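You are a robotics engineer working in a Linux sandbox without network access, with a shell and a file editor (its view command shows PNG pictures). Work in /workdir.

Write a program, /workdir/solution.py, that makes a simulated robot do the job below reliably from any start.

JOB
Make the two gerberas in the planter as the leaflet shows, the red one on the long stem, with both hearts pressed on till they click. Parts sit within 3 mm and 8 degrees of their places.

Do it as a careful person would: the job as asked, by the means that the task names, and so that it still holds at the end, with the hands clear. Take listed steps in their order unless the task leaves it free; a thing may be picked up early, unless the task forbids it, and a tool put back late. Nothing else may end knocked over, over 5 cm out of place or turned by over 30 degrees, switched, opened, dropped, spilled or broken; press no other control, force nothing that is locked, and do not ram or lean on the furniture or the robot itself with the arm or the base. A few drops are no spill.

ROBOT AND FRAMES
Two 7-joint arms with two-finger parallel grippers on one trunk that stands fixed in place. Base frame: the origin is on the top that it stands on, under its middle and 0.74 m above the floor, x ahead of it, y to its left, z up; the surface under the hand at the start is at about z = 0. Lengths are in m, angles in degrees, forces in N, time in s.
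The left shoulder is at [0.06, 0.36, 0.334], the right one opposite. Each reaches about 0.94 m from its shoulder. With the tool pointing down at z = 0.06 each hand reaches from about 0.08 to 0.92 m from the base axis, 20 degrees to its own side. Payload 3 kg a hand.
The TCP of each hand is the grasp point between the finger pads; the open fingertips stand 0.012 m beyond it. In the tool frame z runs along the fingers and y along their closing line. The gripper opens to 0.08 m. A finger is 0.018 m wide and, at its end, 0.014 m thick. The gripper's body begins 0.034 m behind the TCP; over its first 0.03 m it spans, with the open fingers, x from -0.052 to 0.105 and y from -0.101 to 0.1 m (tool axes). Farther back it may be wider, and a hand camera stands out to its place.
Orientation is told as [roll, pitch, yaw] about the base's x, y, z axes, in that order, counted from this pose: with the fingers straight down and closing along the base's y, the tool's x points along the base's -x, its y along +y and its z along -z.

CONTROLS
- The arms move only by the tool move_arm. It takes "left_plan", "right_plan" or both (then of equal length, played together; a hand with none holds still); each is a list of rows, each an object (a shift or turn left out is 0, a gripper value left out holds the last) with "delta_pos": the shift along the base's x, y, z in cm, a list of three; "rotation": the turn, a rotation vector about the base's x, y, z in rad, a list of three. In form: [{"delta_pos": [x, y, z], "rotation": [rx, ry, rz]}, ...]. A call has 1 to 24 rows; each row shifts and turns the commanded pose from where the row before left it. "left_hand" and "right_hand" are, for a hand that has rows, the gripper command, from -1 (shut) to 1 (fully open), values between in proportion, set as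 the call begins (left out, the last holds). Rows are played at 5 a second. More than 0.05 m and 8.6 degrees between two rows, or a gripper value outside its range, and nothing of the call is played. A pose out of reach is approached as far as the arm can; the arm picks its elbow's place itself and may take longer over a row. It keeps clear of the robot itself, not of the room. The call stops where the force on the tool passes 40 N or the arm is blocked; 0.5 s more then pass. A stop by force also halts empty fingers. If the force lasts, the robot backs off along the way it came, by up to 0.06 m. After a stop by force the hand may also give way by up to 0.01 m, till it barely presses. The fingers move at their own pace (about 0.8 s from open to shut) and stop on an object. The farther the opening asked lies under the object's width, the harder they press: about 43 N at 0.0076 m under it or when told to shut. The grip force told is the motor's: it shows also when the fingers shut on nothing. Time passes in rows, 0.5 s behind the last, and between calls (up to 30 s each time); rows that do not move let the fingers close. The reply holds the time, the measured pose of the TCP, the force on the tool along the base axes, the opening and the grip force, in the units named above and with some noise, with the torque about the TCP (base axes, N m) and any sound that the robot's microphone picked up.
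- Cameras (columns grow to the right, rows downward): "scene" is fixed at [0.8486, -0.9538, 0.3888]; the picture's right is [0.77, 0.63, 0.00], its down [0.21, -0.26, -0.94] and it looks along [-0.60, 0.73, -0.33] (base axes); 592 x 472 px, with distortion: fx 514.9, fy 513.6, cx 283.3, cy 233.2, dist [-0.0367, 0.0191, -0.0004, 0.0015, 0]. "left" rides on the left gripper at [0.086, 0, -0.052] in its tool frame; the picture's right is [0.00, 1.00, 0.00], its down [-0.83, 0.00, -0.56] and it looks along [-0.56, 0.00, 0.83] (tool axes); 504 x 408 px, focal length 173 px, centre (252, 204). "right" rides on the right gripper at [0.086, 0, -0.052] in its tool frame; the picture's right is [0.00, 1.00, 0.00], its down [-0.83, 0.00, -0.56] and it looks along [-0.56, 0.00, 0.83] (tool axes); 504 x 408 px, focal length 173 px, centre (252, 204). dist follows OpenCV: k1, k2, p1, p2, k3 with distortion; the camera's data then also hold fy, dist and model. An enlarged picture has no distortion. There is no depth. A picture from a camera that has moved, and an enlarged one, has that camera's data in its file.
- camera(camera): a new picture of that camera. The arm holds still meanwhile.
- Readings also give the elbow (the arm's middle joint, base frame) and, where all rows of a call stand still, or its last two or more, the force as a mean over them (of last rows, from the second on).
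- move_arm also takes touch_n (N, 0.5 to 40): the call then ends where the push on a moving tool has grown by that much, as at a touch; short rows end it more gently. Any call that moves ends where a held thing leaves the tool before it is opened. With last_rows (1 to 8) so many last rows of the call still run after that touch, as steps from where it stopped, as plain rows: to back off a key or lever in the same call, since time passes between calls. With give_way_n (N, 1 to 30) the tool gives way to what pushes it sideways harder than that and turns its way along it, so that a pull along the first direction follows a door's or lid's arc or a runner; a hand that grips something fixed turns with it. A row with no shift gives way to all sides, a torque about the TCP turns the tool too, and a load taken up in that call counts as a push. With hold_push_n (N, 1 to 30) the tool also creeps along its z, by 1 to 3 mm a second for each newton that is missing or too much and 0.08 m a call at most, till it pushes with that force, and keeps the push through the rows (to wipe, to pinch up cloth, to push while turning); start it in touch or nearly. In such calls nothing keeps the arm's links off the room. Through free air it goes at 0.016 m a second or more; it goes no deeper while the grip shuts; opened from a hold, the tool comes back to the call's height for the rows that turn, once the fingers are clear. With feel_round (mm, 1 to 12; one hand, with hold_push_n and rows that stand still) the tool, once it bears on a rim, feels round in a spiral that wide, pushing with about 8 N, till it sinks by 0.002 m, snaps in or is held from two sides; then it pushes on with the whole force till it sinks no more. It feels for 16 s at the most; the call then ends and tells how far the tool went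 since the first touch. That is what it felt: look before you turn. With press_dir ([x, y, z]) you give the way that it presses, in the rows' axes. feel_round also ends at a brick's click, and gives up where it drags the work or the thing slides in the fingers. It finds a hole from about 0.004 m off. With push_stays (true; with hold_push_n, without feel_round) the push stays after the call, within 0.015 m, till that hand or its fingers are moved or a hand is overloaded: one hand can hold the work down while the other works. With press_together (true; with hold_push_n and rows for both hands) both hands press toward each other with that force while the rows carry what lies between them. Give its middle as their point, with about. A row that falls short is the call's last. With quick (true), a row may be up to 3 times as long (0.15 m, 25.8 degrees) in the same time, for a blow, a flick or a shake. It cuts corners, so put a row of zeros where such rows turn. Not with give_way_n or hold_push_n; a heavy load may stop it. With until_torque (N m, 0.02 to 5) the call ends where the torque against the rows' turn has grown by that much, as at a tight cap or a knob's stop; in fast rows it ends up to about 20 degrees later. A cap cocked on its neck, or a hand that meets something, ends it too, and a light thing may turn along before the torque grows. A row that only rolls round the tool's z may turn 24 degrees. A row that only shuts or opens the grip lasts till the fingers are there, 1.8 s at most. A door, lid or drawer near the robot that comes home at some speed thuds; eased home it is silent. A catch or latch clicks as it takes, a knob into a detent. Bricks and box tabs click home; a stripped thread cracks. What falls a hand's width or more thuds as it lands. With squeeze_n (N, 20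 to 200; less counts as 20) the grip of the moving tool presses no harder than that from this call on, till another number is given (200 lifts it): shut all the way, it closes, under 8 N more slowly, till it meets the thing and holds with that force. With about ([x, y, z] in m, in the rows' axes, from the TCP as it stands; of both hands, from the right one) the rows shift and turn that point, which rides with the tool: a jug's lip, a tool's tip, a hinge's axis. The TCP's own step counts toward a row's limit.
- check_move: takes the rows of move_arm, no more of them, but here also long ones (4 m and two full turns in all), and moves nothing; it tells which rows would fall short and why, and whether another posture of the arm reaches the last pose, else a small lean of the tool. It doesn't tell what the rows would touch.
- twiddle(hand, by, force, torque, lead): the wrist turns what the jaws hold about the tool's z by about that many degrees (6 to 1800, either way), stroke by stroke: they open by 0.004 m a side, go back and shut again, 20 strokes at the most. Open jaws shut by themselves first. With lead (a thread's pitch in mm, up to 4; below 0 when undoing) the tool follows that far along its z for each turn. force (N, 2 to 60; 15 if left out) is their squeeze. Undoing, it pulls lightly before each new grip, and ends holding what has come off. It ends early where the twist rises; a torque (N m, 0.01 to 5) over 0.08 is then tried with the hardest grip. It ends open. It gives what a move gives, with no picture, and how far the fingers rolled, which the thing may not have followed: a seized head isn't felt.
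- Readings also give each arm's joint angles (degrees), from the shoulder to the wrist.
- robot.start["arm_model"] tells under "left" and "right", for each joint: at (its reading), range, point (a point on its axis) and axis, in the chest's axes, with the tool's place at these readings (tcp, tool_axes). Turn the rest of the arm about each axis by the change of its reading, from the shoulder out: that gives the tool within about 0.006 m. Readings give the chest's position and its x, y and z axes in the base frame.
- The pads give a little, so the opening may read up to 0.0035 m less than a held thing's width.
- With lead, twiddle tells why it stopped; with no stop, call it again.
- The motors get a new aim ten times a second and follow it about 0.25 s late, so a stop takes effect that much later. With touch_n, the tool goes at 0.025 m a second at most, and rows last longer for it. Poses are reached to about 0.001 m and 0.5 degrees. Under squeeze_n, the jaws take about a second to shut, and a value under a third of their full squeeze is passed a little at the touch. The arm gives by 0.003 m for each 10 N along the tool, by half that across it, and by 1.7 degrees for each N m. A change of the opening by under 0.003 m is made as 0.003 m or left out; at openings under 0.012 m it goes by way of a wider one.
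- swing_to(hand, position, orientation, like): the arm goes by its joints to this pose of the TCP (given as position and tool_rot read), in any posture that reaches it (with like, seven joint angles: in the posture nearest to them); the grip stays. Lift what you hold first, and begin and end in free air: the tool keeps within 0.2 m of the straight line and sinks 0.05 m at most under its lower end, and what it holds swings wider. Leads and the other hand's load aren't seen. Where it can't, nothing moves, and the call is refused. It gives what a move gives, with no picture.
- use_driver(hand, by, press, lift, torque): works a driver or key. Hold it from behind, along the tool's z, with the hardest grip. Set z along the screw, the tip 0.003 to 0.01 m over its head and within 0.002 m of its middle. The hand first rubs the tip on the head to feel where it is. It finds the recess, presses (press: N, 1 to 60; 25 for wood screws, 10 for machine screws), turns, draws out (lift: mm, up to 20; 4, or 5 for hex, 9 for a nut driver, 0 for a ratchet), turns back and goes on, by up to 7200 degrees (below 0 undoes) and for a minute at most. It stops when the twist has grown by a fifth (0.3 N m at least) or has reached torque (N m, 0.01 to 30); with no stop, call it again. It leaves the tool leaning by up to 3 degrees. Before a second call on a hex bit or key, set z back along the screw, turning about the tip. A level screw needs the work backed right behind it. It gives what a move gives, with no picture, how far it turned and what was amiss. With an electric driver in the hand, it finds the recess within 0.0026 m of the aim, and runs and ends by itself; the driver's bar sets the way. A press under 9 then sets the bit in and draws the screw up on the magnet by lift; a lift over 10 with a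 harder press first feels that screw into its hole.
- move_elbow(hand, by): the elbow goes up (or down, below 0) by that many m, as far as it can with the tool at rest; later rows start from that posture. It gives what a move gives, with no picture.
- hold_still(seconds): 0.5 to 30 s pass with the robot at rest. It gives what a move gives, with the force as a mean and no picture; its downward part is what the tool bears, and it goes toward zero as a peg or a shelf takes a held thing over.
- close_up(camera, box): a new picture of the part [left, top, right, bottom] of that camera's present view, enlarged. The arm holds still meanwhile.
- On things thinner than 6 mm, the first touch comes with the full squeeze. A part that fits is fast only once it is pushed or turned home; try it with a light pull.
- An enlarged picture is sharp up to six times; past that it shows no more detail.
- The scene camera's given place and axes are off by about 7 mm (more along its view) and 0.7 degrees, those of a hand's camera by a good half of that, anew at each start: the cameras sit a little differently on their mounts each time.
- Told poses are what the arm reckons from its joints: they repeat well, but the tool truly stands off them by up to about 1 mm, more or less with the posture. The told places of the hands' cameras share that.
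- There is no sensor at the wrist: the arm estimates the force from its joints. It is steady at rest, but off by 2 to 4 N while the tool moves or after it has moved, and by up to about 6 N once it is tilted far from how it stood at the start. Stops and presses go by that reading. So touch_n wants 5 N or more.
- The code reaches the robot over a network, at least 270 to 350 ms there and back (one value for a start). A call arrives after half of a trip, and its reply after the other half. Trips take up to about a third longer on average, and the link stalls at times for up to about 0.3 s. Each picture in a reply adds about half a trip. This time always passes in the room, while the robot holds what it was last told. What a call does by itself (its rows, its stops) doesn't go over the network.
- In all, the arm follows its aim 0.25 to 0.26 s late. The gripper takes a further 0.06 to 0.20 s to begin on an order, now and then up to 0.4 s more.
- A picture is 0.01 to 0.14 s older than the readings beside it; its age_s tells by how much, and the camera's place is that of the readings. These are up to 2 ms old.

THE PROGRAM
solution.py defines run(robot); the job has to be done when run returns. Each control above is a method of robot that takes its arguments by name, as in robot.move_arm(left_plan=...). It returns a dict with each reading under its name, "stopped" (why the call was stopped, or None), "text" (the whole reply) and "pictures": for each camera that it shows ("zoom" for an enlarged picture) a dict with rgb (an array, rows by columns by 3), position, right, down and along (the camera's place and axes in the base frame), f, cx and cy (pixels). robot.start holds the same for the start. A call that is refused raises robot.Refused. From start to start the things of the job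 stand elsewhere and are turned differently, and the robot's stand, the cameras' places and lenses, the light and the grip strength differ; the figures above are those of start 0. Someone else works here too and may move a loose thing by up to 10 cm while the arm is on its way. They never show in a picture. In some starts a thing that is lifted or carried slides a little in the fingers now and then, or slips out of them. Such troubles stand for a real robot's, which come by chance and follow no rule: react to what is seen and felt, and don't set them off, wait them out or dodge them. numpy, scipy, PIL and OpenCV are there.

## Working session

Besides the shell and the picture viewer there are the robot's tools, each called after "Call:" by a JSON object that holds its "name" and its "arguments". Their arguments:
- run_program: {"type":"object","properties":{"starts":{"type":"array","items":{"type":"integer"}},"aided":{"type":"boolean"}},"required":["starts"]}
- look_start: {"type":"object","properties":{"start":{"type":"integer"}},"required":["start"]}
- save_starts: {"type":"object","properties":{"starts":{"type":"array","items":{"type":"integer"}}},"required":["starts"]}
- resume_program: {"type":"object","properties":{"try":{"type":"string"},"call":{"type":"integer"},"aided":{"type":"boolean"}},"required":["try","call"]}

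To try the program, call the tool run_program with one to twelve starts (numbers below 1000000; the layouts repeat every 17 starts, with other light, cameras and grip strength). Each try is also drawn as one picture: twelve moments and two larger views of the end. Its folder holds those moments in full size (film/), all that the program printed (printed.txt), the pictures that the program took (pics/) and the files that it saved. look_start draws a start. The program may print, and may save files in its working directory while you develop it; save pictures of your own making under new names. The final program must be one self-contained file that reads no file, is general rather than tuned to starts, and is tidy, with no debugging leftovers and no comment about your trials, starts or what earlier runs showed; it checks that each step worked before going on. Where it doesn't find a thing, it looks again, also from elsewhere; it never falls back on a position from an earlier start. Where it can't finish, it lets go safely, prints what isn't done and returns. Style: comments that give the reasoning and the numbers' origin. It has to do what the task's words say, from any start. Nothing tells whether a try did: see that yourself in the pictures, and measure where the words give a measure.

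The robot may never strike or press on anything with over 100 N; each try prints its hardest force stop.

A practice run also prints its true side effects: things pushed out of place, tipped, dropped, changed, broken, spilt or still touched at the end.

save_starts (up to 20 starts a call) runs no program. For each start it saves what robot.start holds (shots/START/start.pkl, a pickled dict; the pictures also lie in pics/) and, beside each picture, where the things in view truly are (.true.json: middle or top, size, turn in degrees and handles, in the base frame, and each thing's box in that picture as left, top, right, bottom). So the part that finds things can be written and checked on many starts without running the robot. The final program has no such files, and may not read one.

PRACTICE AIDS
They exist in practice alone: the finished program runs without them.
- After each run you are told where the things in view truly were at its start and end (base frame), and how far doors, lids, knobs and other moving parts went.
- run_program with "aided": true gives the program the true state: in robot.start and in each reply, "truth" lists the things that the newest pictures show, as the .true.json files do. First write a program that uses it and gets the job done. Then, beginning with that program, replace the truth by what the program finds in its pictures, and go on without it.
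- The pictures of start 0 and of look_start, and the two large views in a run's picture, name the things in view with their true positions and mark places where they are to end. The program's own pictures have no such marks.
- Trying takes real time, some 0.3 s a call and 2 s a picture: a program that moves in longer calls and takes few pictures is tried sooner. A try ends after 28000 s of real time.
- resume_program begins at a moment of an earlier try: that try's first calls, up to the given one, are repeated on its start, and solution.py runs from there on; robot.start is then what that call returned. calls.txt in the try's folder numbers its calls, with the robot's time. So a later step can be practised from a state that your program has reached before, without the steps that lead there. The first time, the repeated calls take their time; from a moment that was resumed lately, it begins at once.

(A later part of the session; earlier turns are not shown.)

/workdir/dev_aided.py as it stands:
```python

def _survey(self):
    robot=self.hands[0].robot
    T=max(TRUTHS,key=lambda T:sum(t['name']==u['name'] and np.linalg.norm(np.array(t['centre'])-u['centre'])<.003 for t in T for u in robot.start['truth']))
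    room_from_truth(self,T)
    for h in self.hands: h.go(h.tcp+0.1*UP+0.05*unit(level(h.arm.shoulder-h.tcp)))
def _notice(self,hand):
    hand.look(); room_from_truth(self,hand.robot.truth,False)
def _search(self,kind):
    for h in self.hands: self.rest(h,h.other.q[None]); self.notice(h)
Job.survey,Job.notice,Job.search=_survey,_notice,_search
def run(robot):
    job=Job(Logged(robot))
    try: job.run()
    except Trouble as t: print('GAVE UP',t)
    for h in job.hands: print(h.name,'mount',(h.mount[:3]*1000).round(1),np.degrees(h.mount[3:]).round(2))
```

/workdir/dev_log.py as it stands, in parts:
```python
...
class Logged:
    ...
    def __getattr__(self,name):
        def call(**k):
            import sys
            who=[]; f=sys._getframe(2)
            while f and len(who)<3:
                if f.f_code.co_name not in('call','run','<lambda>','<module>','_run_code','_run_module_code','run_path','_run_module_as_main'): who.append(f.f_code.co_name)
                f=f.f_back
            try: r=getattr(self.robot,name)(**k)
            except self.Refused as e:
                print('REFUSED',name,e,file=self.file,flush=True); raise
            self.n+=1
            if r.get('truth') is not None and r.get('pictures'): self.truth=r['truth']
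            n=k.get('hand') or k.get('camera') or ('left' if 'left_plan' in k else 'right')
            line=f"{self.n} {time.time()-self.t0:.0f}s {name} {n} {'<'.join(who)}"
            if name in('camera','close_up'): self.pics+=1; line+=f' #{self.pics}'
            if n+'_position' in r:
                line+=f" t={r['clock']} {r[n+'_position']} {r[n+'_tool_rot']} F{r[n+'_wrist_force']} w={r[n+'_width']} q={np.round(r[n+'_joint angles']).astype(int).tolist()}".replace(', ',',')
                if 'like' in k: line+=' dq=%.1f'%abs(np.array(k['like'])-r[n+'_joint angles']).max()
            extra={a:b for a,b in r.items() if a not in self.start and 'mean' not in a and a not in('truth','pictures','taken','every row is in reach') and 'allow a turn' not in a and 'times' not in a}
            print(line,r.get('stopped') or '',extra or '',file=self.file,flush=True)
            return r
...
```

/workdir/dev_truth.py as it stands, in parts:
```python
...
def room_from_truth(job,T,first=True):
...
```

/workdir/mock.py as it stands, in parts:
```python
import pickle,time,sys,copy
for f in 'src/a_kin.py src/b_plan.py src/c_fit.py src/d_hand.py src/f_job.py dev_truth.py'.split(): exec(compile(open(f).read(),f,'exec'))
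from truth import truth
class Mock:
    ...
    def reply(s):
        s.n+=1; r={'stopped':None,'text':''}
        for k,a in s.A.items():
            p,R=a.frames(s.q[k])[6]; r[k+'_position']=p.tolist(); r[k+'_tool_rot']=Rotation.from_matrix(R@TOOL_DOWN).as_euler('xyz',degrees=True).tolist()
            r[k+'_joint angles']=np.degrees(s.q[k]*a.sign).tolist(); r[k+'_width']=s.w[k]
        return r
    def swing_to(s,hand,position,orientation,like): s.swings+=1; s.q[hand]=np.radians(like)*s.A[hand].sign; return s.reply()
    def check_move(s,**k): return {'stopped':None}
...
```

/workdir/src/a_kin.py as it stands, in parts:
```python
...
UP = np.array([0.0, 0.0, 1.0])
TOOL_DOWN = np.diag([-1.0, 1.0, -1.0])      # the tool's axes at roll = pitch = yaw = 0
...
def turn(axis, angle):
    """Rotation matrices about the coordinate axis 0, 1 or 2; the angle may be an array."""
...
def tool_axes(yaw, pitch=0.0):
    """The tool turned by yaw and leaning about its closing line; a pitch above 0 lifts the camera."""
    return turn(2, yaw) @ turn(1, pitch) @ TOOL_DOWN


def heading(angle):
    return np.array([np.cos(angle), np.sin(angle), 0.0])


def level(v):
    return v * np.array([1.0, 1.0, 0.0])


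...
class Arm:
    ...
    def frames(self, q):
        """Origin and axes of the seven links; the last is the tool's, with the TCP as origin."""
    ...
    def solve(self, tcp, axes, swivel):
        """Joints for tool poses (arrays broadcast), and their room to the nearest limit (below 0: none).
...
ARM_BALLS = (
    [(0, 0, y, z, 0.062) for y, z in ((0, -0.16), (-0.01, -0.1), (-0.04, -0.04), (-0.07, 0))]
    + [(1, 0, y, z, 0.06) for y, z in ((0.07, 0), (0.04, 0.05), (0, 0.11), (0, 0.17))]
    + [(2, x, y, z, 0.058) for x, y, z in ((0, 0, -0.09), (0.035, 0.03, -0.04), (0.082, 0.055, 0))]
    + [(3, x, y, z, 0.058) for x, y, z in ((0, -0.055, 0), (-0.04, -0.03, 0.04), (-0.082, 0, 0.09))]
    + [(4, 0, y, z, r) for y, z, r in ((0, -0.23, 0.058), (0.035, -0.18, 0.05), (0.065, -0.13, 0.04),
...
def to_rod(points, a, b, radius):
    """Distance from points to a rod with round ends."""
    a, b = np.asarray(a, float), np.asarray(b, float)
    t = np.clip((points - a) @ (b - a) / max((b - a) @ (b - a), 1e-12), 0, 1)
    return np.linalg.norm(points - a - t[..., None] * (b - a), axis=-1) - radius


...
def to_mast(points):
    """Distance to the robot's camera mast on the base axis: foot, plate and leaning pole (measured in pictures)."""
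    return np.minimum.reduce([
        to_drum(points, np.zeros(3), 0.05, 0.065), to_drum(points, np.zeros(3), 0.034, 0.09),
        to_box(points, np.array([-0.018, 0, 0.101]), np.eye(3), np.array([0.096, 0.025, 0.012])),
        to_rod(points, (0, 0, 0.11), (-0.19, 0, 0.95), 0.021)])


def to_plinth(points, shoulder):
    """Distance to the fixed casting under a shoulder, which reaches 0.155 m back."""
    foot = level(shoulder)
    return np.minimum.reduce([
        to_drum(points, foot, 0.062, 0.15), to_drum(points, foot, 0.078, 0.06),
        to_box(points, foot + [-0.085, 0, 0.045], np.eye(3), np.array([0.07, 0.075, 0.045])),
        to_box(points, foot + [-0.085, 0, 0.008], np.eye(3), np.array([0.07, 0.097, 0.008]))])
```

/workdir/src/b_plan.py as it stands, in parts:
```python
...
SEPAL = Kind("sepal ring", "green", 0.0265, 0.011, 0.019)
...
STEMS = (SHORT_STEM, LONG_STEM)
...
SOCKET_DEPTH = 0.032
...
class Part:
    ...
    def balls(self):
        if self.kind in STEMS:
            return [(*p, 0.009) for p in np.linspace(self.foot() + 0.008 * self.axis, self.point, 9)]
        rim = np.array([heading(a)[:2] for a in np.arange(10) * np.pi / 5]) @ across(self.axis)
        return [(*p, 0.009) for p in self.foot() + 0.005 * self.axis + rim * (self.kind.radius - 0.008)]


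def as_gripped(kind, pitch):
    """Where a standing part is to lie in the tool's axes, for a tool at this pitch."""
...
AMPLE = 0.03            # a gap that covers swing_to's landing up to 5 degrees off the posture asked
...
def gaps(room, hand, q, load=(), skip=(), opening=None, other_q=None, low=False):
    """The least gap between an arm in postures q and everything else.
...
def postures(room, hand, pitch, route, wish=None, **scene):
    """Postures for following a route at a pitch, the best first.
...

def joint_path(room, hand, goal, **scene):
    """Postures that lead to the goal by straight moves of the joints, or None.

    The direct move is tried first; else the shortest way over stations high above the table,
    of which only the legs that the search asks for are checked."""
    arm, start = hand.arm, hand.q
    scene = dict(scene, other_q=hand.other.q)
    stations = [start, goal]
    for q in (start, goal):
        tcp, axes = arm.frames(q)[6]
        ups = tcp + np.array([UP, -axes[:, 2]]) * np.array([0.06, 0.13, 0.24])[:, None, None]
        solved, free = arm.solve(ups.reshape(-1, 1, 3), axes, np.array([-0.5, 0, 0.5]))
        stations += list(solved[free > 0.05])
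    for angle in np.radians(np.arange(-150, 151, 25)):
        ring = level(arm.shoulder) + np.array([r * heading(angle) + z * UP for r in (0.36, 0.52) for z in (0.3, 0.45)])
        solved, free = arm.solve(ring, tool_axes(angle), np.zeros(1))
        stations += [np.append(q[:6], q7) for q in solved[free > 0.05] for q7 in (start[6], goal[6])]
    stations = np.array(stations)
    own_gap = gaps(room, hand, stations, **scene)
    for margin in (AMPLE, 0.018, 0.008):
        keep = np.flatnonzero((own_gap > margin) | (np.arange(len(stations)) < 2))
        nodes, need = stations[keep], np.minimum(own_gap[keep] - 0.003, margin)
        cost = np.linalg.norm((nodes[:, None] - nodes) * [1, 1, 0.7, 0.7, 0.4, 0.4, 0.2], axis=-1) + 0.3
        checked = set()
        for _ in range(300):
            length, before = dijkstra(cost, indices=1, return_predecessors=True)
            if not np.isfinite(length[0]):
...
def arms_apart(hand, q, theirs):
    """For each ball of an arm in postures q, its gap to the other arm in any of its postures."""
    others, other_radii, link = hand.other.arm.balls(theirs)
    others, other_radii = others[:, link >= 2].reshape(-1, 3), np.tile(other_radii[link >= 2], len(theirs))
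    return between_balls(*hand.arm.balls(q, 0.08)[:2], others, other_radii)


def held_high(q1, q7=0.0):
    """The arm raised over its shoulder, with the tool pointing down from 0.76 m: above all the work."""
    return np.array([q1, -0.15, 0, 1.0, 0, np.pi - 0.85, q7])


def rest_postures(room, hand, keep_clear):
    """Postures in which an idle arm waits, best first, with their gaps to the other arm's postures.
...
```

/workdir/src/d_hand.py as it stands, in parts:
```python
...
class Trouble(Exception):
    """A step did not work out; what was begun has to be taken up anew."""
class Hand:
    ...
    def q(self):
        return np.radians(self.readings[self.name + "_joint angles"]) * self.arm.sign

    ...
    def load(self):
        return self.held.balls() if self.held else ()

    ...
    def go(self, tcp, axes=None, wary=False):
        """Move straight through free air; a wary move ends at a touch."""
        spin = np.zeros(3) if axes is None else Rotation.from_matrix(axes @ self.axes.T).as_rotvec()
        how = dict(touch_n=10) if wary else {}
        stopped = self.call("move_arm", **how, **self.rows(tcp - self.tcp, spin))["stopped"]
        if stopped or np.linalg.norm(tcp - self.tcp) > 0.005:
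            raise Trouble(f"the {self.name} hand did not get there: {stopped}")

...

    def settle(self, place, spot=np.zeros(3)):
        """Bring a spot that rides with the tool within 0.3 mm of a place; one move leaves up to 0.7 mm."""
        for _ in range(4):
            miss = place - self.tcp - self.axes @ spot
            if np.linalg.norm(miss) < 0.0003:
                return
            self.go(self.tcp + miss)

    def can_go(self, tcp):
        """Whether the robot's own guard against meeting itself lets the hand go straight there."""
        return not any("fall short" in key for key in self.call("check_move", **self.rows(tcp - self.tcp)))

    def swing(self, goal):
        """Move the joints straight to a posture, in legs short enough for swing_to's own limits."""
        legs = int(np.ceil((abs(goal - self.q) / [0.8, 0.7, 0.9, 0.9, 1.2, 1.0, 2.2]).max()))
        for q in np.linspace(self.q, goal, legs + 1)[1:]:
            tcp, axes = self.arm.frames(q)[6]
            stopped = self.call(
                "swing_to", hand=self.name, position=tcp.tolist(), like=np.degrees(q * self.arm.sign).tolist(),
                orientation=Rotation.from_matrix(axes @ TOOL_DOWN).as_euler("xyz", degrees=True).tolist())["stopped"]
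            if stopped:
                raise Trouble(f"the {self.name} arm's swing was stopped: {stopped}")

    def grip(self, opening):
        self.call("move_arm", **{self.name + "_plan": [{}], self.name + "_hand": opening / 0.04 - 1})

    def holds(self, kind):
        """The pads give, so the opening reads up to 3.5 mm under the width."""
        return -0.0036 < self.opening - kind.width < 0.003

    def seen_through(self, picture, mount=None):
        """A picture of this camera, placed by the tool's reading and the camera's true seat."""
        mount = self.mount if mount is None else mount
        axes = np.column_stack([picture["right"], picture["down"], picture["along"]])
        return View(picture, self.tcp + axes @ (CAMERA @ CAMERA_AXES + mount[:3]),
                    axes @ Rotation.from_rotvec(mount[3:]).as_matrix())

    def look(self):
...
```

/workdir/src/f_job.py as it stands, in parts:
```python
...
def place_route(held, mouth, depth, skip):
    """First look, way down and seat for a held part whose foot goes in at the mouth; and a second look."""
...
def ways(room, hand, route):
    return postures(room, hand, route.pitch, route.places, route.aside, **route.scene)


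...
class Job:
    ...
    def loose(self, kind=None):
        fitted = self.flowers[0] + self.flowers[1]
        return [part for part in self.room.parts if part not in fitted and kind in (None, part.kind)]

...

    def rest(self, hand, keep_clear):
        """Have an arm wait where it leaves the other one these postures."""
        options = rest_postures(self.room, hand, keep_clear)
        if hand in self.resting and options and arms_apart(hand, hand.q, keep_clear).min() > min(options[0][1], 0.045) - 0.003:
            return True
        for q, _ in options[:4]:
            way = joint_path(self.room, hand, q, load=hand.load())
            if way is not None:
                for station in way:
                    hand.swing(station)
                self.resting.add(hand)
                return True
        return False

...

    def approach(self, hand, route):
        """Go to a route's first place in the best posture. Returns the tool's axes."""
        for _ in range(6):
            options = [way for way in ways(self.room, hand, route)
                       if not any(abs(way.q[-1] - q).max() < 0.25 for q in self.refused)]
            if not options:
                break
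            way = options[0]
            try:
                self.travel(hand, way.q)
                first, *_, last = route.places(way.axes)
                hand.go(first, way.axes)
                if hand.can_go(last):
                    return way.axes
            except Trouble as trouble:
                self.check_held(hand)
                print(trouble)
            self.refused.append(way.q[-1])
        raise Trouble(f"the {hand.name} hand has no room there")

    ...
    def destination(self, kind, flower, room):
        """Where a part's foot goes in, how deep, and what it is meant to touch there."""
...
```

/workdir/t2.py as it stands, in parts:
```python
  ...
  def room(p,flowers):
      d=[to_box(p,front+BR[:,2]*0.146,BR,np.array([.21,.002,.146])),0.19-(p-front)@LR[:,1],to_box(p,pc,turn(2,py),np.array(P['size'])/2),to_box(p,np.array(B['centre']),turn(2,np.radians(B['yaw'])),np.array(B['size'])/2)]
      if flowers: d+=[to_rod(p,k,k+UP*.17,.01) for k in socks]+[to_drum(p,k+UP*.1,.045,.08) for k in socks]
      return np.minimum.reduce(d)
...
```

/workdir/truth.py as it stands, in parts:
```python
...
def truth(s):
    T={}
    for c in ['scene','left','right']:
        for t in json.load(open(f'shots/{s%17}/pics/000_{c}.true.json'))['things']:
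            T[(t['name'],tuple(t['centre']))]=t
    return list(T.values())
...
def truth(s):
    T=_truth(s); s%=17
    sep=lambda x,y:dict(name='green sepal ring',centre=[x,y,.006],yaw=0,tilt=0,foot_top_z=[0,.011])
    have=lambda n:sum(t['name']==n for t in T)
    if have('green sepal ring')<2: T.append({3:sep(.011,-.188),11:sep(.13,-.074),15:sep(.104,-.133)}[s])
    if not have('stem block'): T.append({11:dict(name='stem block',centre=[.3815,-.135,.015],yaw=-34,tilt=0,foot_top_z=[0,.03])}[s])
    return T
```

```bash
cd /workdir && sed -n '20,200p' runs/015_start51/log.txt | cut -c1-175
```

```text
20 40s move_arm left grip<pick<take t=36.2 [0.2114,0.0511,0.1602] [0.0,0.1,175.1] F[1.7,-1.1,-0.2] w=0.0196 q=[63,-16,1,166,0,30,-121]  
21 42s swing_to left swing<travel<approach t=38.3 [0.3132,-0.0746,0.2225] [-0.2,0.0,175.1] F[2.1,1.3,-1.7] w=0.0196 q=[60,1,0,135,0,44,-125] dq=1.1  
22 43s swing_to left swing<travel<approach t=40.2 [0.4212,-0.161,0.2723] [-0.1,0.0,175.1] F[1.5,1.4,-0.6] w=0.0196 q=[53,18,2,104,-1,59,-129] dq=2.5  
23 44s swing_to left swing<travel<approach t=41.4 [0.4206,-0.1614,0.2129] [-0.1,0.1,175.0] F[1.9,0.2,-0.2] w=0.0196 q=[53,22,3,107,-2,51,-128] dq=3.1  
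24 45s move_arm left go<approach<pick t=42.4 [0.4215,-0.1608,0.2128] [0.0,0.1,175.1] F[1.6,0.0,0.1] w=0.0196 q=[52,22,3,107,-2,51,-129]  
25 46s check_move left can_go<approach<pick  
26 47s camera left look<_notice<confirm #9  
27 48s close_up left look_at<measure<pick #10  
28 48s check_move left can_go<measure<pick  
29 51s move_arm left go<measure<pick t=48.4 [0.3598,-0.1551,0.1535] [0.0,0.1,175.1] F[0.8,-1.2,0.4] w=0.0196 q=[55,22,5,117,-3,41,-123]  
30 53s close_up left look_at<measure<pick #11  
31 55s move_arm left go<pick<take t=52.3 [0.4221,-0.1612,0.1528] [0.2,-0.4,175.0] F[2.2,0.5,-0.4] w=0.0196 q=[53,28,2,108,-1,45,-129]  
32 57s move_arm left go<pick<take t=54.6 [0.422,-0.1612,0.1172] [0.2,-0.3,175.0] F[1.9,1.2,1.5] w=0.0196 q=[53,31,3,108,-2,41,-129]  
33 58s move_arm left go<settle<pick t=55.6 [0.4217,-0.1602,0.1126] [0.2,-0.3,175.0] F[3.2,2.3,1.2] w=0.0196 q=[52,32,3,108,-2,40,-129]  
34 59s move_arm left go<settle<pick t=56.6 [0.422,-0.1611,0.1129] [0.2,-0.3,175.0] F[2.9,1.5,1.1] w=0.0196 q=[52,32,3,108,-2,40,-129]  
35 60s move_arm left go<settle<pick t=57.7 [0.422,-0.1611,0.113] [0.2,-0.3,175.0] F[2.9,1.5,1.2] w=0.0196 q=[52,32,3,108,-2,40,-129]  
36 60s move_arm left go<settle<pick t=58.7 [0.4218,-0.1602,0.113] [0.2,-0.3,175.0] F[2.9,1.4,0.6] w=0.0196 q=[52,32,3,108,-2,40,-129]  
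37 62s move_arm left grip<pick<take t=60.1 [0.4218,-0.1602,0.1131] [0.2,-0.3,175.0] F[3.0,1.4,0.7] w=0.0053 q=[52,32,3,108,-2,40,-129]  
38 65s move_arm left go<pick<take t=61.8 [0.4218,-0.1604,0.2129] [0.2,-0.3,175.0] F[1.6,-0.5,-0.6] w=0.0053 q=[51,22,4,107,-2,51,-129]  
39 66s close_up left look_at<seen_in_hand<pick #12  
40 67s close_up left look_at<seen_in_hand<pick #13  
41 69s swing_to right swing<rest<travel t=64.4 [0.4103,-0.2976,0.7668] [-0.1,-0.1,10.0] F[1.5,1.1,-1.9] w=0.08 q=[7,-9,2,58,0,131,0] dq=2.7  
42 74s swing_to left swing<travel<approach t=67.5 [0.3364,-0.2495,0.2092] [-0.1,0.0,-107.4] F[1.5,0.5,-0.6] w=0.0053 q=[62,28,4,98,-2,54,-40] dq=1.8  
REFUSED swing_to it found no way there; nothing moved
43 77s swing_to right swing<rest<travel t=69.3 [0.395,-0.2382,0.7668] [-0.2,-0.1,20.0] F[-0.6,0.7,-0.1] w=0.08 q=[18,-9,1,58,0,131,0] dq=1.6  
REFUSED swing_to it found no way there; nothing moved
44 79s swing_to right swing<rest<travel t=71.1 [0.4112,-0.299,0.7667] [0.1,-0.1,10.1] F[0.2,1.1,-0.2] w=0.08 q=[14,-9,-3,58,-1,131,0] dq=4.1  
REFUSED swing_to it found no way there; nothing moved
45 81s swing_to left swing<travel<approach t=72.8 [0.3363,-0.2501,0.2693] [-0.2,0.0,-107.4] F[1.8,0.0,-2.1] w=0.0053 q=[66,24,-1,94,0,62,-42] dq=1.0  
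46 87s swing_to left swing<travel<approach t=76.2 [0.2269,-0.3207,0.2051] [0.0,-0.1,-30.4] F[1.9,-0.4,0.5] w=0.0053 q=[46,41,38,88,-27,61,61] dq=0.3  
47 88s move_arm left go<approach<place t=77.3 [0.2262,-0.3205,0.2043] [0.0,-0.2,-29.4] F[0.9,-0.5,0.0] w=0.0053 q=[46,41,40,88,-29,62,62]  
48 89s check_move left can_go<approach<place  
49 90s camera left look<_notice<place #14  
50 92s close_up left look_at<measure<place #15  
51 92s check_move left can_go<measure<place  
52 96s move_arm left go<measure<place t=82.3 [0.2759,-0.3486,0.1855] [0.0,-0.2,-29.4] F[2.8,-2.2,0.9] w=0.0053 q=[48,50,36,75,-30,65,58]  
53 98s close_up left look_at<measure<place #16  
54 100s move_arm left go<place<fit t=84.6 [0.2243,-0.3174,0.1785] [0.0,-0.3,-29.9] F[1.8,-0.9,1.1] w=0.0053 q=[41,45,45,89,-36,60,66]  
55 102s close_up left look_at<seen_in_hand<place #17  
56 103s close_up left look_at<seen_in_hand<place #18  
57 105s move_arm left go<settle<place t=87.1 [0.223,-0.3167,0.1681] [0.0,-0.4,-30.4] F[2.0,-1.4,1.1] w=0.0053 q=[38,49,50,89,-42,62,69]  
58 107s move_arm left go<settle<place t=88.1 [0.2241,-0.3162,0.1681] [0.0,-0.3,-30.4] F[1.7,-0.7,0.6] w=0.0053 q=[38,49,50,89,-42,62,68]  
59 108s move_arm left go<settle<place t=89.1 [0.2238,-0.3174,0.1677] [0.1,-0.4,-30.4] F[1.8,-1.1,1.7] w=0.0053 q=[38,49,50,89,-42,62,68]  
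60 109s move_arm left go<settle<place t=90.2 [0.2236,-0.3161,0.1676] [0.0,-0.4,-30.4] F[1.9,-1.7,1.6] w=0.0053 q=[38,49,50,89,-42,62,68]  
61 115s move_arm left push<place<fit t=94.6 [0.2239,-0.3168,0.1329] [0.2,-0.5,-30.3] F[2.4,0.5,3.1] w=0.0053 q=[39,52,48,89,-43,59,69]  
62 117s move_arm left grip<place<fit t=95.8 [0.2233,-0.316,0.1316] [0.2,-0.5,-30.3] F[3.5,1.0,0.7] w=0.0183 q=[39,52,48,90,-44,59,69]  
63 119s move_arm left go<rise<place t=97.2 [0.2237,-0.3163,0.222] [0.1,-0.5,-30.4] F[1.5,0.1,-0.3] w=0.0183 q=[37,44,52,88,-37,66,66]  
64 120s move_arm left grip<pick<take t=98.6 [0.2235,-0.3166,0.2216] [0.2,-0.5,-30.3] F[1.3,0.0,-0.2] w=0.0183 q=[37,44,52,88,-37,66,66]  
65 121s swing_to left swing<travel<approach t=100.5 [0.2679,-0.2156,0.2003] [7.4,-1.7,-16.0] F[1.6,1.5,-0.1] w=0.0183 q=[48,24,26,107,-19,57,67] dq=0.2  
66 122s swing_to left swing<travel<approach t=102.2 [0.341,-0.1,0.2482] [-0.1,0.1,10.0] F[1.4,0.2,1.1] w=0.0183 q=[57,4,2,126,0,49,69] dq=1.6  
67 123s move_arm left go<approach<pick t=103.2 [0.3408,-0.1001,0.2479] [0.1,0.1,9.9] F[0.7,-0.1,0.6] w=0.0183 q=[57,4,2,126,0,50,69]  
68 123s check_move left can_go<approach<pick  
69 124s camera left look<_notice<confirm #19  
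70 125s close_up left look_at<measure<pick #20  
71 125s check_move left can_go<measure<pick  
72 128s move_arm left go<measure<pick t=109.2 [0.4015,-0.089,0.1883] [0.1,0.1,9.9] F[1.5,0.0,-0.7] w=0.0183 q=[53,14,0,124,0,43,62]  
73 129s close_up left look_at<measure<pick #21  
74 131s move_arm left go<pick<take t=113.1 [0.341,-0.1002,0.1875] [0.1,0.0,9.9] F[2.2,0.4,0.7] w=0.0183 q=[56,10,2,129,0,41,69]  
75 132s move_arm left go<pick<take t=115.3 [0.3414,-0.1002,0.1513] [0.1,0.1,9.9] F[0.7,-1.6,0.5] w=0.0183 q=[56,14,2,129,-1,36,69]  
76 133s move_arm left go<settle<pick t=116.4 [0.3423,-0.0999,0.1479] [0.1,0.1,9.9] F[0.1,0.3,1.6] w=0.0183 q=[56,15,2,129,-1,36,69]  
77 134s move_arm left go<settle<pick t=117.4 [0.3413,-0.1002,0.1468] [0.1,0.1,9.9] F[1.1,0.2,2.1] w=0.0183 q=[56,15,2,130,-1,36,69]  
78 135s move_arm left go<settle<pick t=118.5 [0.3413,-0.0999,0.1479] [0.1,0.1,9.9] F[1.5,0.5,1.9] w=0.0183 q=[56,15,2,130,-1,36,69]  
79 135s move_arm left go<settle<pick t=119.5 [0.3426,-0.1005,0.1479] [0.1,0.1,9.9] F[1.9,0.3,1.5] w=0.0183 q=[56,15,2,129,-1,36,69]  
80 137s move_arm left grip<pick<take t=120.9 [0.3419,-0.1007,0.1477] [0.2,-0.4,9.9] F[2.5,0.8,1.1] w=0.0053 q=[57,15,2,129,-2,36,70]  
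81 139s move_arm left go<pick<take t=122.5 [0.3414,-0.0999,0.2478] [0.2,-0.4,9.9] F[0.5,-0.1,0.0] w=0.0053 q=[56,4,3,126,-1,49,69]  
82 140s close_up left look_at<seen_in_hand<pick #22  
83 142s close_up left look_at<seen_in_hand<pick #23  
84 145s swing_to left swing<travel<approach t=126.1 [0.2748,-0.2065,0.2396] [0.1,-0.2,10.0] F[2.4,0.2,-0.4] w=0.0053 q=[68,16,1,112,-1,52,80] dq=2.0  
85 147s move_arm left go<approach<place t=127.9 [0.2744,-0.2065,0.2395] [0.1,-0.2,10.0] F[1.4,-0.3,-0.7] w=0.0053 q=[68,16,1,112,-1,52,80]  
86 147s check_move left can_go<approach<place  
87 148s camera left look<_notice<place #24  
88 150s close_up left look_at<measure<place #25  
89 151s check_move left can_go<measure<place  
90 154s move_arm left go<measure<place t=132.7 [0.3275,-0.1966,0.22] [0.1,-0.3,10.0] F[-0.5,-0.3,0.4] w=0.0053 q=[65,19,0,110,0,51,74]  
91 155s close_up left look_at<measure<place #26  
92 157s move_arm left go<place<fit t=134.7 [0.2676,-0.2097,0.2152] [0.1,-0.3,10.0] F[1.6,-0.2,0.1] w=0.0053 q=[68,18,2,113,-1,49,81]  
93 158s close_up left look_at<seen_in_hand<place #27  
94 160s close_up left look_at<seen_in_hand<place #28  
95 161s move_arm left go<settle<place t=137.1 [0.2683,-0.2097,0.2023] [-0.4,-0.4,10.0] F[0.6,0.2,-0.2] w=0.0053 q=[68,18,2,114,-1,47,81]  
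96 163s move_arm left go<settle<place t=138.1 [0.2676,-0.2085,0.2035] [-0.4,-0.4,10.0] F[1.3,0.2,-0.4] w=0.0053 q=[68,18,2,114,-1,47,81]  
97 164s move_arm left go<settle<place t=139.2 [0.2666,-0.2091,0.2023] [-0.4,-0.4,10.0] F[1.3,-0.7,0.2] w=0.0053 q=[68,18,2,114,-1,47,81]  
98 166s move_arm left go<settle<place t=140.2 [0.2677,-0.2082,0.2034] [-0.4,-0.4,10.0] F[2.1,-1.4,0.5] w=0.0053 q=[68,18,2,114,-1,47,81]  
99 171s move_arm left push<place<fit t=144.6 [0.2679,-0.2088,0.1676] [-0.3,-0.4,10.0] F[0.0,-0.6,1.6] w=0.0053 q=[68,22,2,115,-1,43,81]  
100 173s move_arm left grip<place<fit t=145.9 [0.2678,-0.2086,0.1672] [-0.4,-0.4,10.0] F[0.8,-1.8,0.8] w=0.0181 q=[68,22,2,115,-1,43,81]  
101 174s move_arm left go<rise<place t=147.3 [0.2679,-0.2082,0.2576] [-0.4,-0.4,10.0] F[1.1,-1.2,0.0] w=0.0181 q=[68,14,2,112,-1,54,81]  
102 177s move_arm left grip<pick<take t=149.8 [0.2681,-0.2082,0.2568] [-0.4,-0.4,10.0] F[0.6,-1.1,0.1] w=0.0331 q=[68,14,2,112,-1,54,81]  
103 178s swing_to right swing<rest<travel t=151.9 [0.3324,-0.1302,0.7671] [-0.3,0.0,40.2] F[-0.3,0.8,-0.7] w=0.08 q=[43,-9,-2,57,-1,131,0] dq=0.7  
104 180s swing_to right swing<rest<travel t=153.8 [0.1819,-0.025,0.7666] [0.1,0.2,70.0] F[0.3,0.1,0.9] w=0.08 q=[66,-9,3,57,1,131,0] dq=3.9  
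105 182s swing_to left swing<travel<approach t=156.4 [0.1946,-0.1424,0.3003] [0.0,-0.1,-57.3] F[2.0,-0.6,-0.9] w=0.0331 q=[66,-3,9,127,0,56,17] dq=9.4  
106 184s swing_to left swing<travel<approach t=158.1 [0.0816,-0.2001,0.1167] [-0.1,0.1,-69.9] F[1.5,0.6,-0.2] w=0.0331 q=[86,21,2,125,-1,34,19] dq=1.8  
107 184s move_arm left go<approach<pick t=159.1 [0.0819,-0.2003,0.1172] [-0.2,-0.1,-69.9] F[1.6,0.5,-0.1] w=0.0331 q=[86,21,2,125,-1,33,18]  
108 185s check_move left can_go<approach<pick  
109 186s camera left look<_notice<confirm #29  
110 187s close_up left look_at<measure<pick #30  
111 190s move_arm left go<pick<take t=164.3 [0.083,-0.1997,0.0411] [0.2,0.0,-70.2] F[2.2,1.4,-0.9] w=0.0331 q=[86,31,2,124,-2,25,19]  
112 192s move_arm left go<pick<take t=166.0 [0.0829,-0.2007,0.0217] [0.2,0.0,-70.2] F[1.5,-0.5,-1.5] w=0.0331 q=[86,34,2,122,-3,23,20]  
113 192s move_arm left go<settle<pick t=167.0 [0.0828,-0.2004,0.0165] [0.2,0.0,-70.2] F[1.7,-0.5,0.0] w=0.0331 q=[86,35,2,122,-3,23,20]  
114 193s move_arm left go<settle<pick t=168.1 [0.0828,-0.2002,0.0162] [0.2,0.0,-70.2] F[1.7,-0.6,0.0] w=0.0331 q=[86,35,2,122,-3,23,20]  
115 194s move_arm left go<settle<pick t=169.1 [0.0828,-0.2004,0.0173] [0.2,0.0,-70.2] F[1.6,0.1,0.1] w=0.0331 q=[86,35,2,122,-3,23,20]  
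116 195s move_arm left go<settle<pick t=170.2 [0.0828,-0.2004,0.0173] [0.2,0.0,-70.2] F[1.7,0.0,0.0] w=0.0331 q=[86,35,2,122,-3,23,20]  
117 196s close_up left look_at<seen_in_hand<pick #31  
118 197s move_arm left grip<pick<take t=172.2 [0.0828,-0.2005,0.0175] [0.2,0.0,-70.2] F[1.7,0.0,0.5] w=0.0174 q=[86,35,2,122,-3,23,20]  
119 199s close_up left look_at<seen_in_hand<pick #32  
120 201s move_arm left go<pick<take t=174.3 [0.0836,-0.2001,0.1161] [0.2,0.0,-70.2] F[1.2,1.5,0.2] w=0.0174 q=[84,22,3,125,-2,34,19]  
121 205s swing_to right swing<rest<travel t=176.3 [0.3327,-0.1315,0.7676] [0.2,0.2,40.0] F[-0.1,2.4,-0.6] w=0.08 q=[40,-8,0,57,0,132,0] dq=2.4  
REFUSED swing_to it found no way there; nothing moved
REFUSED swing_to it found no way there; nothing moved
REFUSED swing_to it found no way there; nothing moved
REFUSED swing_to it found no way there; nothing moved
REFUSED swing_to it found no way there; nothing moved
REFUSED swing_to it found no way there; nothing moved
122 212s move_arm left go<rise<back_off t=180.2 [0.0835,-0.2004,0.1764] [0.2,0.0,-70.2] F[-0.1,0.3,1.4] w=0.0174 q=[84,14,4,124,-2,41,19]  
REFUSED swing_to it found no way there; nothing moved
REFUSED swing_to it found no way there; nothing moved
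REFUSED swing_to it found no way there; nothing moved
REFUSED swing_to it found no way there; nothing moved
REFUSED swing_to it found no way there; nothing moved
REFUSED swing_to it found no way there; nothing moved
123 218s move_arm left go<rise<back_off t=184.2 [0.0832,-0.2006,0.1966] [0.2,0.1,-70.2] F[1.5,-0.6,-0.1] w=0.0174 q=[83,12,4,124,-2,44,19]  {'left hand out of reach, approache
```

```bash
cd /workdir && sed -n '40,46p;120,140p' runs/015_start51/calls.txt | cut -c1-300; ls runs/015_start51; cat > p6.py <<'EOF'
from mock import *
m=Mock(0); job=Job(m); T=truth(0); room_from_truth(job,T); room=job.room
L,R=job.hands
def setq(h,q): m.q[h.name]=np.radians(q)*h.arm.sign; h.readings.update({k:v for k,v in m.reply().items() if k in h.readings})
setq(L,[84,22,3,125,-2,34,19]); setq(R,[40,-8,0,57,0,132,0]); job.resting.add(R)
for k,f in zip(STEMS,(0,1)):
    p=job.loose(k)[0]; p.point=job.sockets[f]+UP*(k.height-SOCKET_DEPTH); job.flowers[f].append(p)
room.parts.remove(min(job.loose(SEPAL),key=lambda p:p.point[0])); L.held=as_gripped(SEPAL,0); m.w['left']=.0174
old=m.swing_to
def sw(**k): print(k['hand'],np.round(k['position'],3),np.round(k['orientation']),np.round(k['like'])); return old(**k)
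m.swing_to=sw
route=place_route(L.held,*job.destination(SEPAL,0,room))
for w in ways(room,L,route)[:5]: print(round(w.worth,4),round(w.gap,3),np.degrees(w.q[0]*L.arm.sign).round(),np.degrees(w.q[-1]*L.arm.sign).round())
job.approach(L,route)
EOF
python3 p6.py
```

```text
40 62.6 s close_up
41 64.4 s swing_to
42 67.5 s swing_to
43 69.3 s swing_to
44 71.1 s swing_to
45 72.8 s swing_to
46 76.2 s swing_to
120 174.3 s move_arm
121 176.3 s swing_to
122 180.2 s move_arm
123 184.2 s move_arm
calls.txt
film
film.png
log.txt
pics
printed.txt
solution.py
0.0383 0.041 [ 77.  30.   0.  87.  -0.  63. -73.] [ 77.  40.   0.  91.  -0.  49. -73.]
0.0381 0.04 [ 77.  30.   0.  87.  -0.  63. -78.] [ 77.  40.   0.  91.  -0.  49. -78.]
0.038 0.039 [ 77.  30.   0.  87.  -0.  63. -83.] [ 77.  40.   0.  91.  -0.  49. -83.]
0.038 0.039 [ 77.  30.   0.  87.  -0.  63. -88.] [ 77.  40.   0.  91.  -0.  49. -88.]
0.0378 0.035 [ 77.  30.   0.  87.  -0.  63. -68.] [ 77.  40.   0.  91.  -0.  49. -68.]
right [ 0.395 -0.238  0.767] [ 0. -0. 20.] [ 20.  -9.   0.  57.   0. 131.   0.]
left [ 0.194 -0.142  0.3  ] [  0.   0. -56.] [ 75.  -3.   0. 127.   0.  56.  19.]
left [ 0.223 -0.318  0.258] [  -0.    0. -150.] [ 77.  30.   0.  87.  -0.  63. -73.]
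```

```bash
cd /workdir && tail -1 runs/015_start51/log.txt; cat > p7.py <<'EOF'
from mock import *
m=Mock(0); job=Job(m); L,R=job.hands
def near(ql,qr):
    a,ra,ka=L.arm.balls(np.radians(ql)*L.arm.sign,.02); b,rb,kb=R.arm.balls(np.radians(qr)*R.arm.sign)
    D=np.linalg.norm(a[:,None]-b,axis=-1)-ra[:,None]-rb; i,j=np.unravel_index(D.argmin(),D.shape)
    mast=to_mast(a)-ra; pole=to_rod(a,(0,0,.11),(-.19,0,.95),.021)-ra
    print(ql,qr[0],'gap %.3f'%D.min(),'L link',ka[i],ARM_BALLS[i],'R link',kb[j],ARM_BALLS[j],'pole %.3f'%pole.min(),ka[pole.argmin()], 'plinth %.3f'%(to_plinth(a,R.arm.shoulder)-ra).min())
near([83,12,4,124,-2,44,19],[40,-8,0,57,0,132,0])
near([84,14,4,124,-2,41,19],[40,-8,0,57,0,132,0])
near([84,22,3,125,-2,34,19],[40,-8,0,57,0,132,0])
near([86,21,2,125,-1,34,19],[66,-9,3,57,1,131,0])
near([66,-3,9,127,0,56,17],[66,-9,3,57,1,131,0])
near([75,-3,0,127,0,56,19],[66,-9,3,57,1,131,0])
near([77,36,0,90,0,54,-73],[10,-9,3,57,1,131,0])
near([46,41,38,88,-27,61,61],[14,-9,-3,58,-1,131,0])
EOF
python3 p7.py
```

```text
123 218s move_arm left go<rise<back_off t=184.2 [0.0832,-0.2006,0.1966] [0.2,0.1,-70.2] F[1.5,-0.6,-0.1] w=0.0174 q=[83,12,4,124,-2,44,19]  {'left hand out of reach, approached as far as the arm can': 'row 1 (row 1: the arm would meet the other arm; short by 0.009 m and 0.0 degrees)'}
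[83, 12, 4, 124, -2, 44, 19] 40 gap 0.002 L link 6 (6, 0, -0.06, -0.122, 0.026) R link 1 (1, 0, 0.07, 0, 0.06) pole 0.101 6 plinth 0.094
[84, 14, 4, 124, -2, 41, 19] 40 gap 0.001 L link 6 (6, 0, -0.06, -0.122, 0.026) R link 1 (1, 0, 0.07, 0, 0.06) pole 0.098 6 plinth 0.082
[84, 22, 3, 125, -2, 34, 19] 40 gap 0.017 L link 5 (5, -0.088, 0, -0.03, 0.052) R link 1 (1, 0, 0.07, 0, 0.06) pole 0.087 6 plinth 0.055
[86, 21, 2, 125, -1, 34, 19] 66 gap 0.045 L link 5 (5, -0.088, 0, -0.03, 0.052) R link 1 (1, 0, 0.07, 0, 0.06) pole 0.085 4 plinth 0.053
[66, -3, 9, 127, 0, 56, 17] 66 gap 0.114 L link 6 (6, -0.009, -0.092, -0.043, 0.01) R link 1 (1, 0, 0.07, 0, 0.06) pole 0.163 6 plinth 0.213
[75, -3, 0, 127, 0, 56, 19] 66 gap 0.113 L link 6 (6, -0.009, -0.092, -0.043, 0.01) R link 1 (1, 0, 0.07, 0, 0.06) pole 0.161 6 plinth 0.213
[77, 36, 0, 90, 0, 54, -73] 10 gap 0.045 L link 6 (6, -0.036, 0, -0.06, 0.021) R link 0 (0, 0, -0.01, -0.1, 0.062) pole 0.108 3 plinth 0.087
[46, 41, 38, 88, -27, 61, 61] 14 gap 0.038 L link 6 (6, 0, -0.073, -0.08, 0.028) R link 0 (0, 0, -0.04, -0.04, 0.062) pole 0.199 3 plinth 0.099
```

View /workdir/runs/015_start51/film.png

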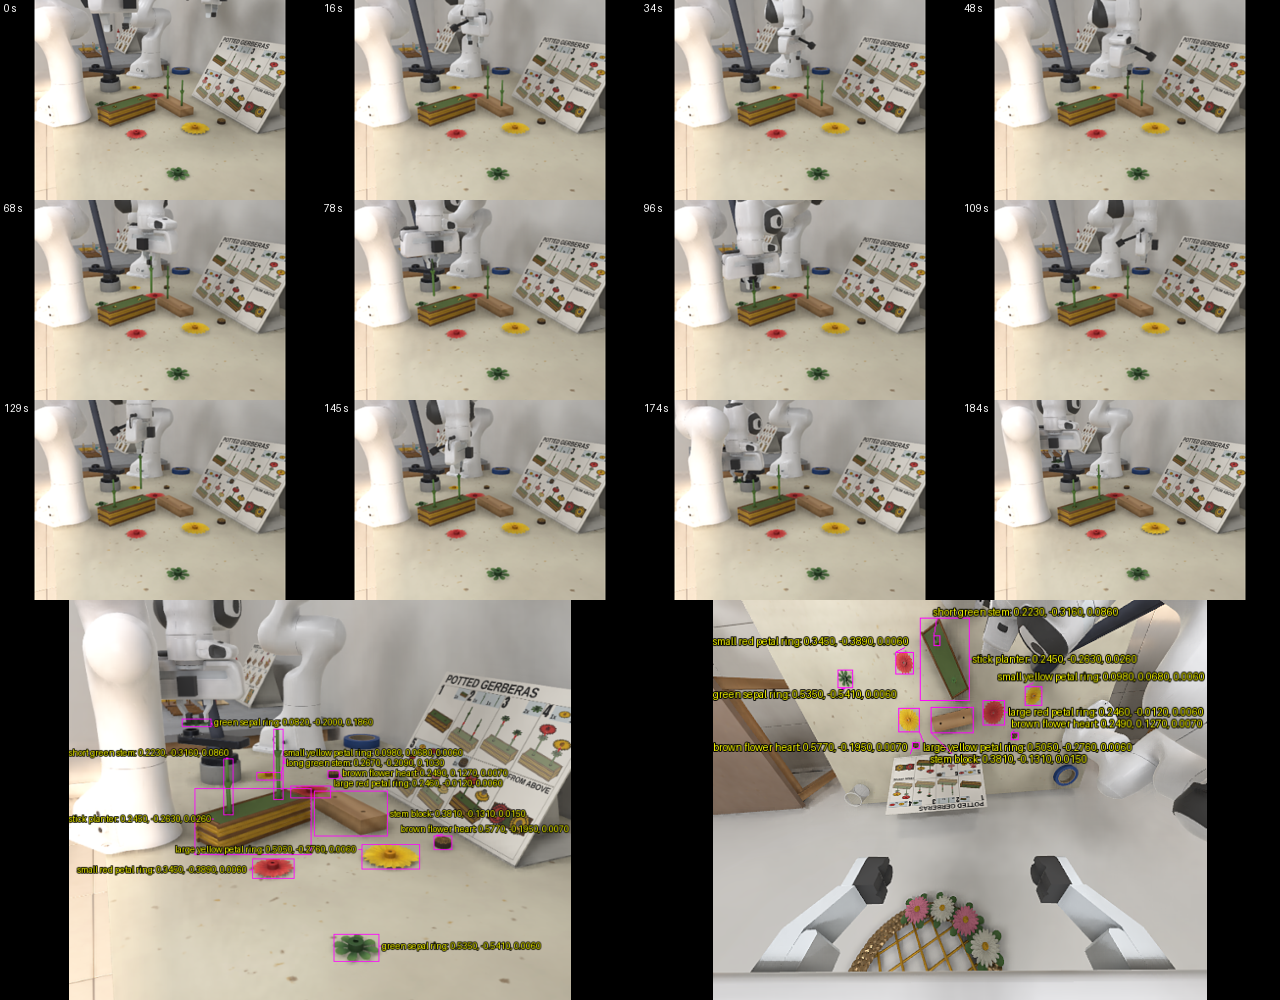

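```bash
cd /workdir && python3 - <<'EOF'
s=open('src/b_plan.py').read()
s=s.replace('''def joint_path(room''','''def high_stations(arm, rolls):
    """Postures with the tool pointing down from above the flowers, all round the shoulder."""
    stations = []
    for angle in np.radians(np.arange(-150, 151, 25)):
        ring = level(arm.shoulder) + np.array([r * heading(angle) + z * UP for r in (0.36, 0.52) for z in (0.3, 0.45)])
        solved, free = arm.solve(ring, tool_axes(angle), np.zeros(1))
        stations += [np.append(q[:6], q7) for q in solved[free > 0.05] for q7 in rolls]
    return np.array(stations)


def joint_path(room''')
s=s.replace('''    for angle in np.radians(np.arange(-150, 151, 25)):
        ring = level(arm.shoulder) + np.array([r * heading(angle) + z * UP for r in (0.36, 0.52) for z in (0.3, 0.45)])
        solved, free = arm.solve(ring, tool_axes(angle), np.zeros(1))
        stations += [np.append(q[:6], q7) for q in solved[free > 0.05] for q7 in (start[6], goal[6])]
    stations = np.array(stations)
''','''    stations = np.vstack([stations, high_stations(arm, (start[6], goal[6]))])
''')
s=s.replace('''def held_high(''','''def in_its_sweep(hand, q):
    """Whether an arm in postures q is within 4 cm of where the other shoulder (0.13 m wide of its axis) turns."""
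    balls, radii, _ = hand.arm.balls(q, 0.08)
    shoulder = hand.other.arm.shoulder
    return (to_rod(balls, shoulder - 0.05 * UP, shoulder + 0.1 * UP, 0.13) - radii).min(-1) < 0.04


def held_high(''')
open('src/b_plan.py','w').write(s)

s=open('src/d_hand.py').read()
a=s.index('    def swing(self'); b=s.index('    def grip(self')
s=s[:a]+'''    def swing(self, goal):
        """Move the joints straight to a posture, in legs short enough for swing_to's own limits."""
        legs = int(np.ceil((abs(goal - self.q) / [0.8, 0.7, 0.9, 0.9, 1.2, 1.0, 2.2]).max()))
        for q in np.linspace(self.q, goal, legs + 1)[1:]:
            tcp, axes = self.arm.frames(q)[6]
            try:
                reply = self.call(
                    "swing_to", hand=self.name, position=tcp.tolist(), like=np.degrees(q * self.arm.sign).tolist(),
                    orientation=Rotation.from_matrix(axes @ TOOL_DOWN).as_euler("xyz", degrees=True).tolist())
            except Trouble:
                reply = self.trace(q)
            if reply["stopped"] or np.linalg.norm(tcp - self.tcp) > 0.01:
                raise Trouble(f"the {self.name} arm's swing was stopped: {reply['stopped']}")

    def trace(self, goal):
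        """The same way in rows, which may pass nearer to the other arm than swing_to does."""
        tcp, axes = self.arm.frames(np.linspace(self.q, goal, 25))[6]
        spins = Rotation.from_matrix(axes[1:] @ np.swapaxes(axes[:-1], 1, 2)).as_rotvec()
        plan = {self.name + "_plan": [{"delta_pos": (100 * shift).tolist(), "rotation": spin.tolist()}
                                      for shift, spin in zip(np.diff(tcp, axis=0), spins)]}
        if any("fall short" in key for key in self.call("check_move", **plan)):
            raise Trouble(f"the {self.name} arm would meet the robot itself")
        return self.call("move_arm", **plan)

'''+s[b:]
a=s.index('    def settle(self'); b=s.index('    def can_go(self')
s=s[:a]+'''    def settle(self, place, spot=np.zeros(3)):
        """Bring a spot that rides with the tool within 0.7 mm of a place; the joints don't move by much less."""
        for _ in range(4):
            miss = place - self.tcp - self.axes @ spot
            if np.linalg.norm(miss) < 0.0007:
                return
            self.go(self.tcp + miss)

'''+s[b:]
open('src/d_hand.py','w').write(s)

s=open('src/f_job.py').read()
a=s.index('    def rest(self'); b=s.index('    def approach(self')
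s=s[:a]+'''    def follow(self, hand, goals):
        """Swing to the first of some postures to which there is a free way."""
        for goal in goals:
            way = joint_path(self.room, hand, goal, load=hand.load())
            if way is not None:
                self.resting.discard(hand)
                for station in way:
                    hand.swing(station)
                return True
        return False

    def withdraw(self, hand):
        """Leave the other arm room to turn."""
        if hand not in self.resting and in_its_sweep(hand, hand.q):
            q = high_stations(hand.arm, [hand.q[6]])
            q = q[~in_its_sweep(hand, q) & (gaps(self.room, hand, q, load=hand.load(), other_q=hand.other.q) > AMPLE)]
            self.follow(hand, q[np.argsort(np.linalg.norm(q - hand.q, axis=1))][:3])

    def rest(self, hand, keep_clear):
        """Have an arm wait where it leaves the other one these postures."""
        options = rest_postures(self.room, hand, keep_clear)
        if hand in self.resting and options and arms_apart(hand, hand.q, keep_clear).min() > min(options[0][1], 0.045) - 0.005:
            return True
        self.withdraw(hand.other)
        if self.follow(hand, [q for q, _ in rest_postures(self.room, hand, keep_clear)[:4]]):
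            self.resting.add(hand)
        return hand in self.resting

    def travel(self, hand, q):
        """Bring a hand to the first of some postures, with the other arm out of the way of them all."""
        for _ in range(2):
            if self.rest(hand.other, q) and self.follow(hand, q[:1]):
                return
            self.rest(hand, hand.other.q[None])
        raise Trouble(f"no free way for the {hand.name} arm")

'''+s[b:]
open('src/f_job.py','w').write(s)
s=open('dev_log.py').read()
s=s.replace("print('REFUSED',name,e,","print('REFUSED',name,e,k.get('hand'),np.round(k.get('position',0),3),np.round(k.get('like',0)),")
open('dev_log.py','w').write(s)
EOF
python3 build.py dev_truth.py dev_log.py dev_t5.py dev_aided.py && python3 p6.py | tail -5
```

```text
0.0378 0.035 [ 77.  30.   0.  87.  -0.  63. -68.] [ 77.  40.   0.  91.  -0.  49. -68.]
left [ 0.194 -0.142  0.3  ] [  0.   0. -56.] [ 75.  -3.   0. 127.   0.  56.  19.]
left [ 0.394 -0.038  0.3  ] [  0.   0. -31.] [ 50.  -3.   0. 127.   0.  56.  19.]
right [ 0.395 -0.238  0.767] [ 0. -0. 20.] [ 20.  -9.   0.  57.   0. 131.   0.]
left [ 0.223 -0.318  0.258] [  -0.    0. -150.] [ 77.  30.   0.  87.  -0.  63. -73.]
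```

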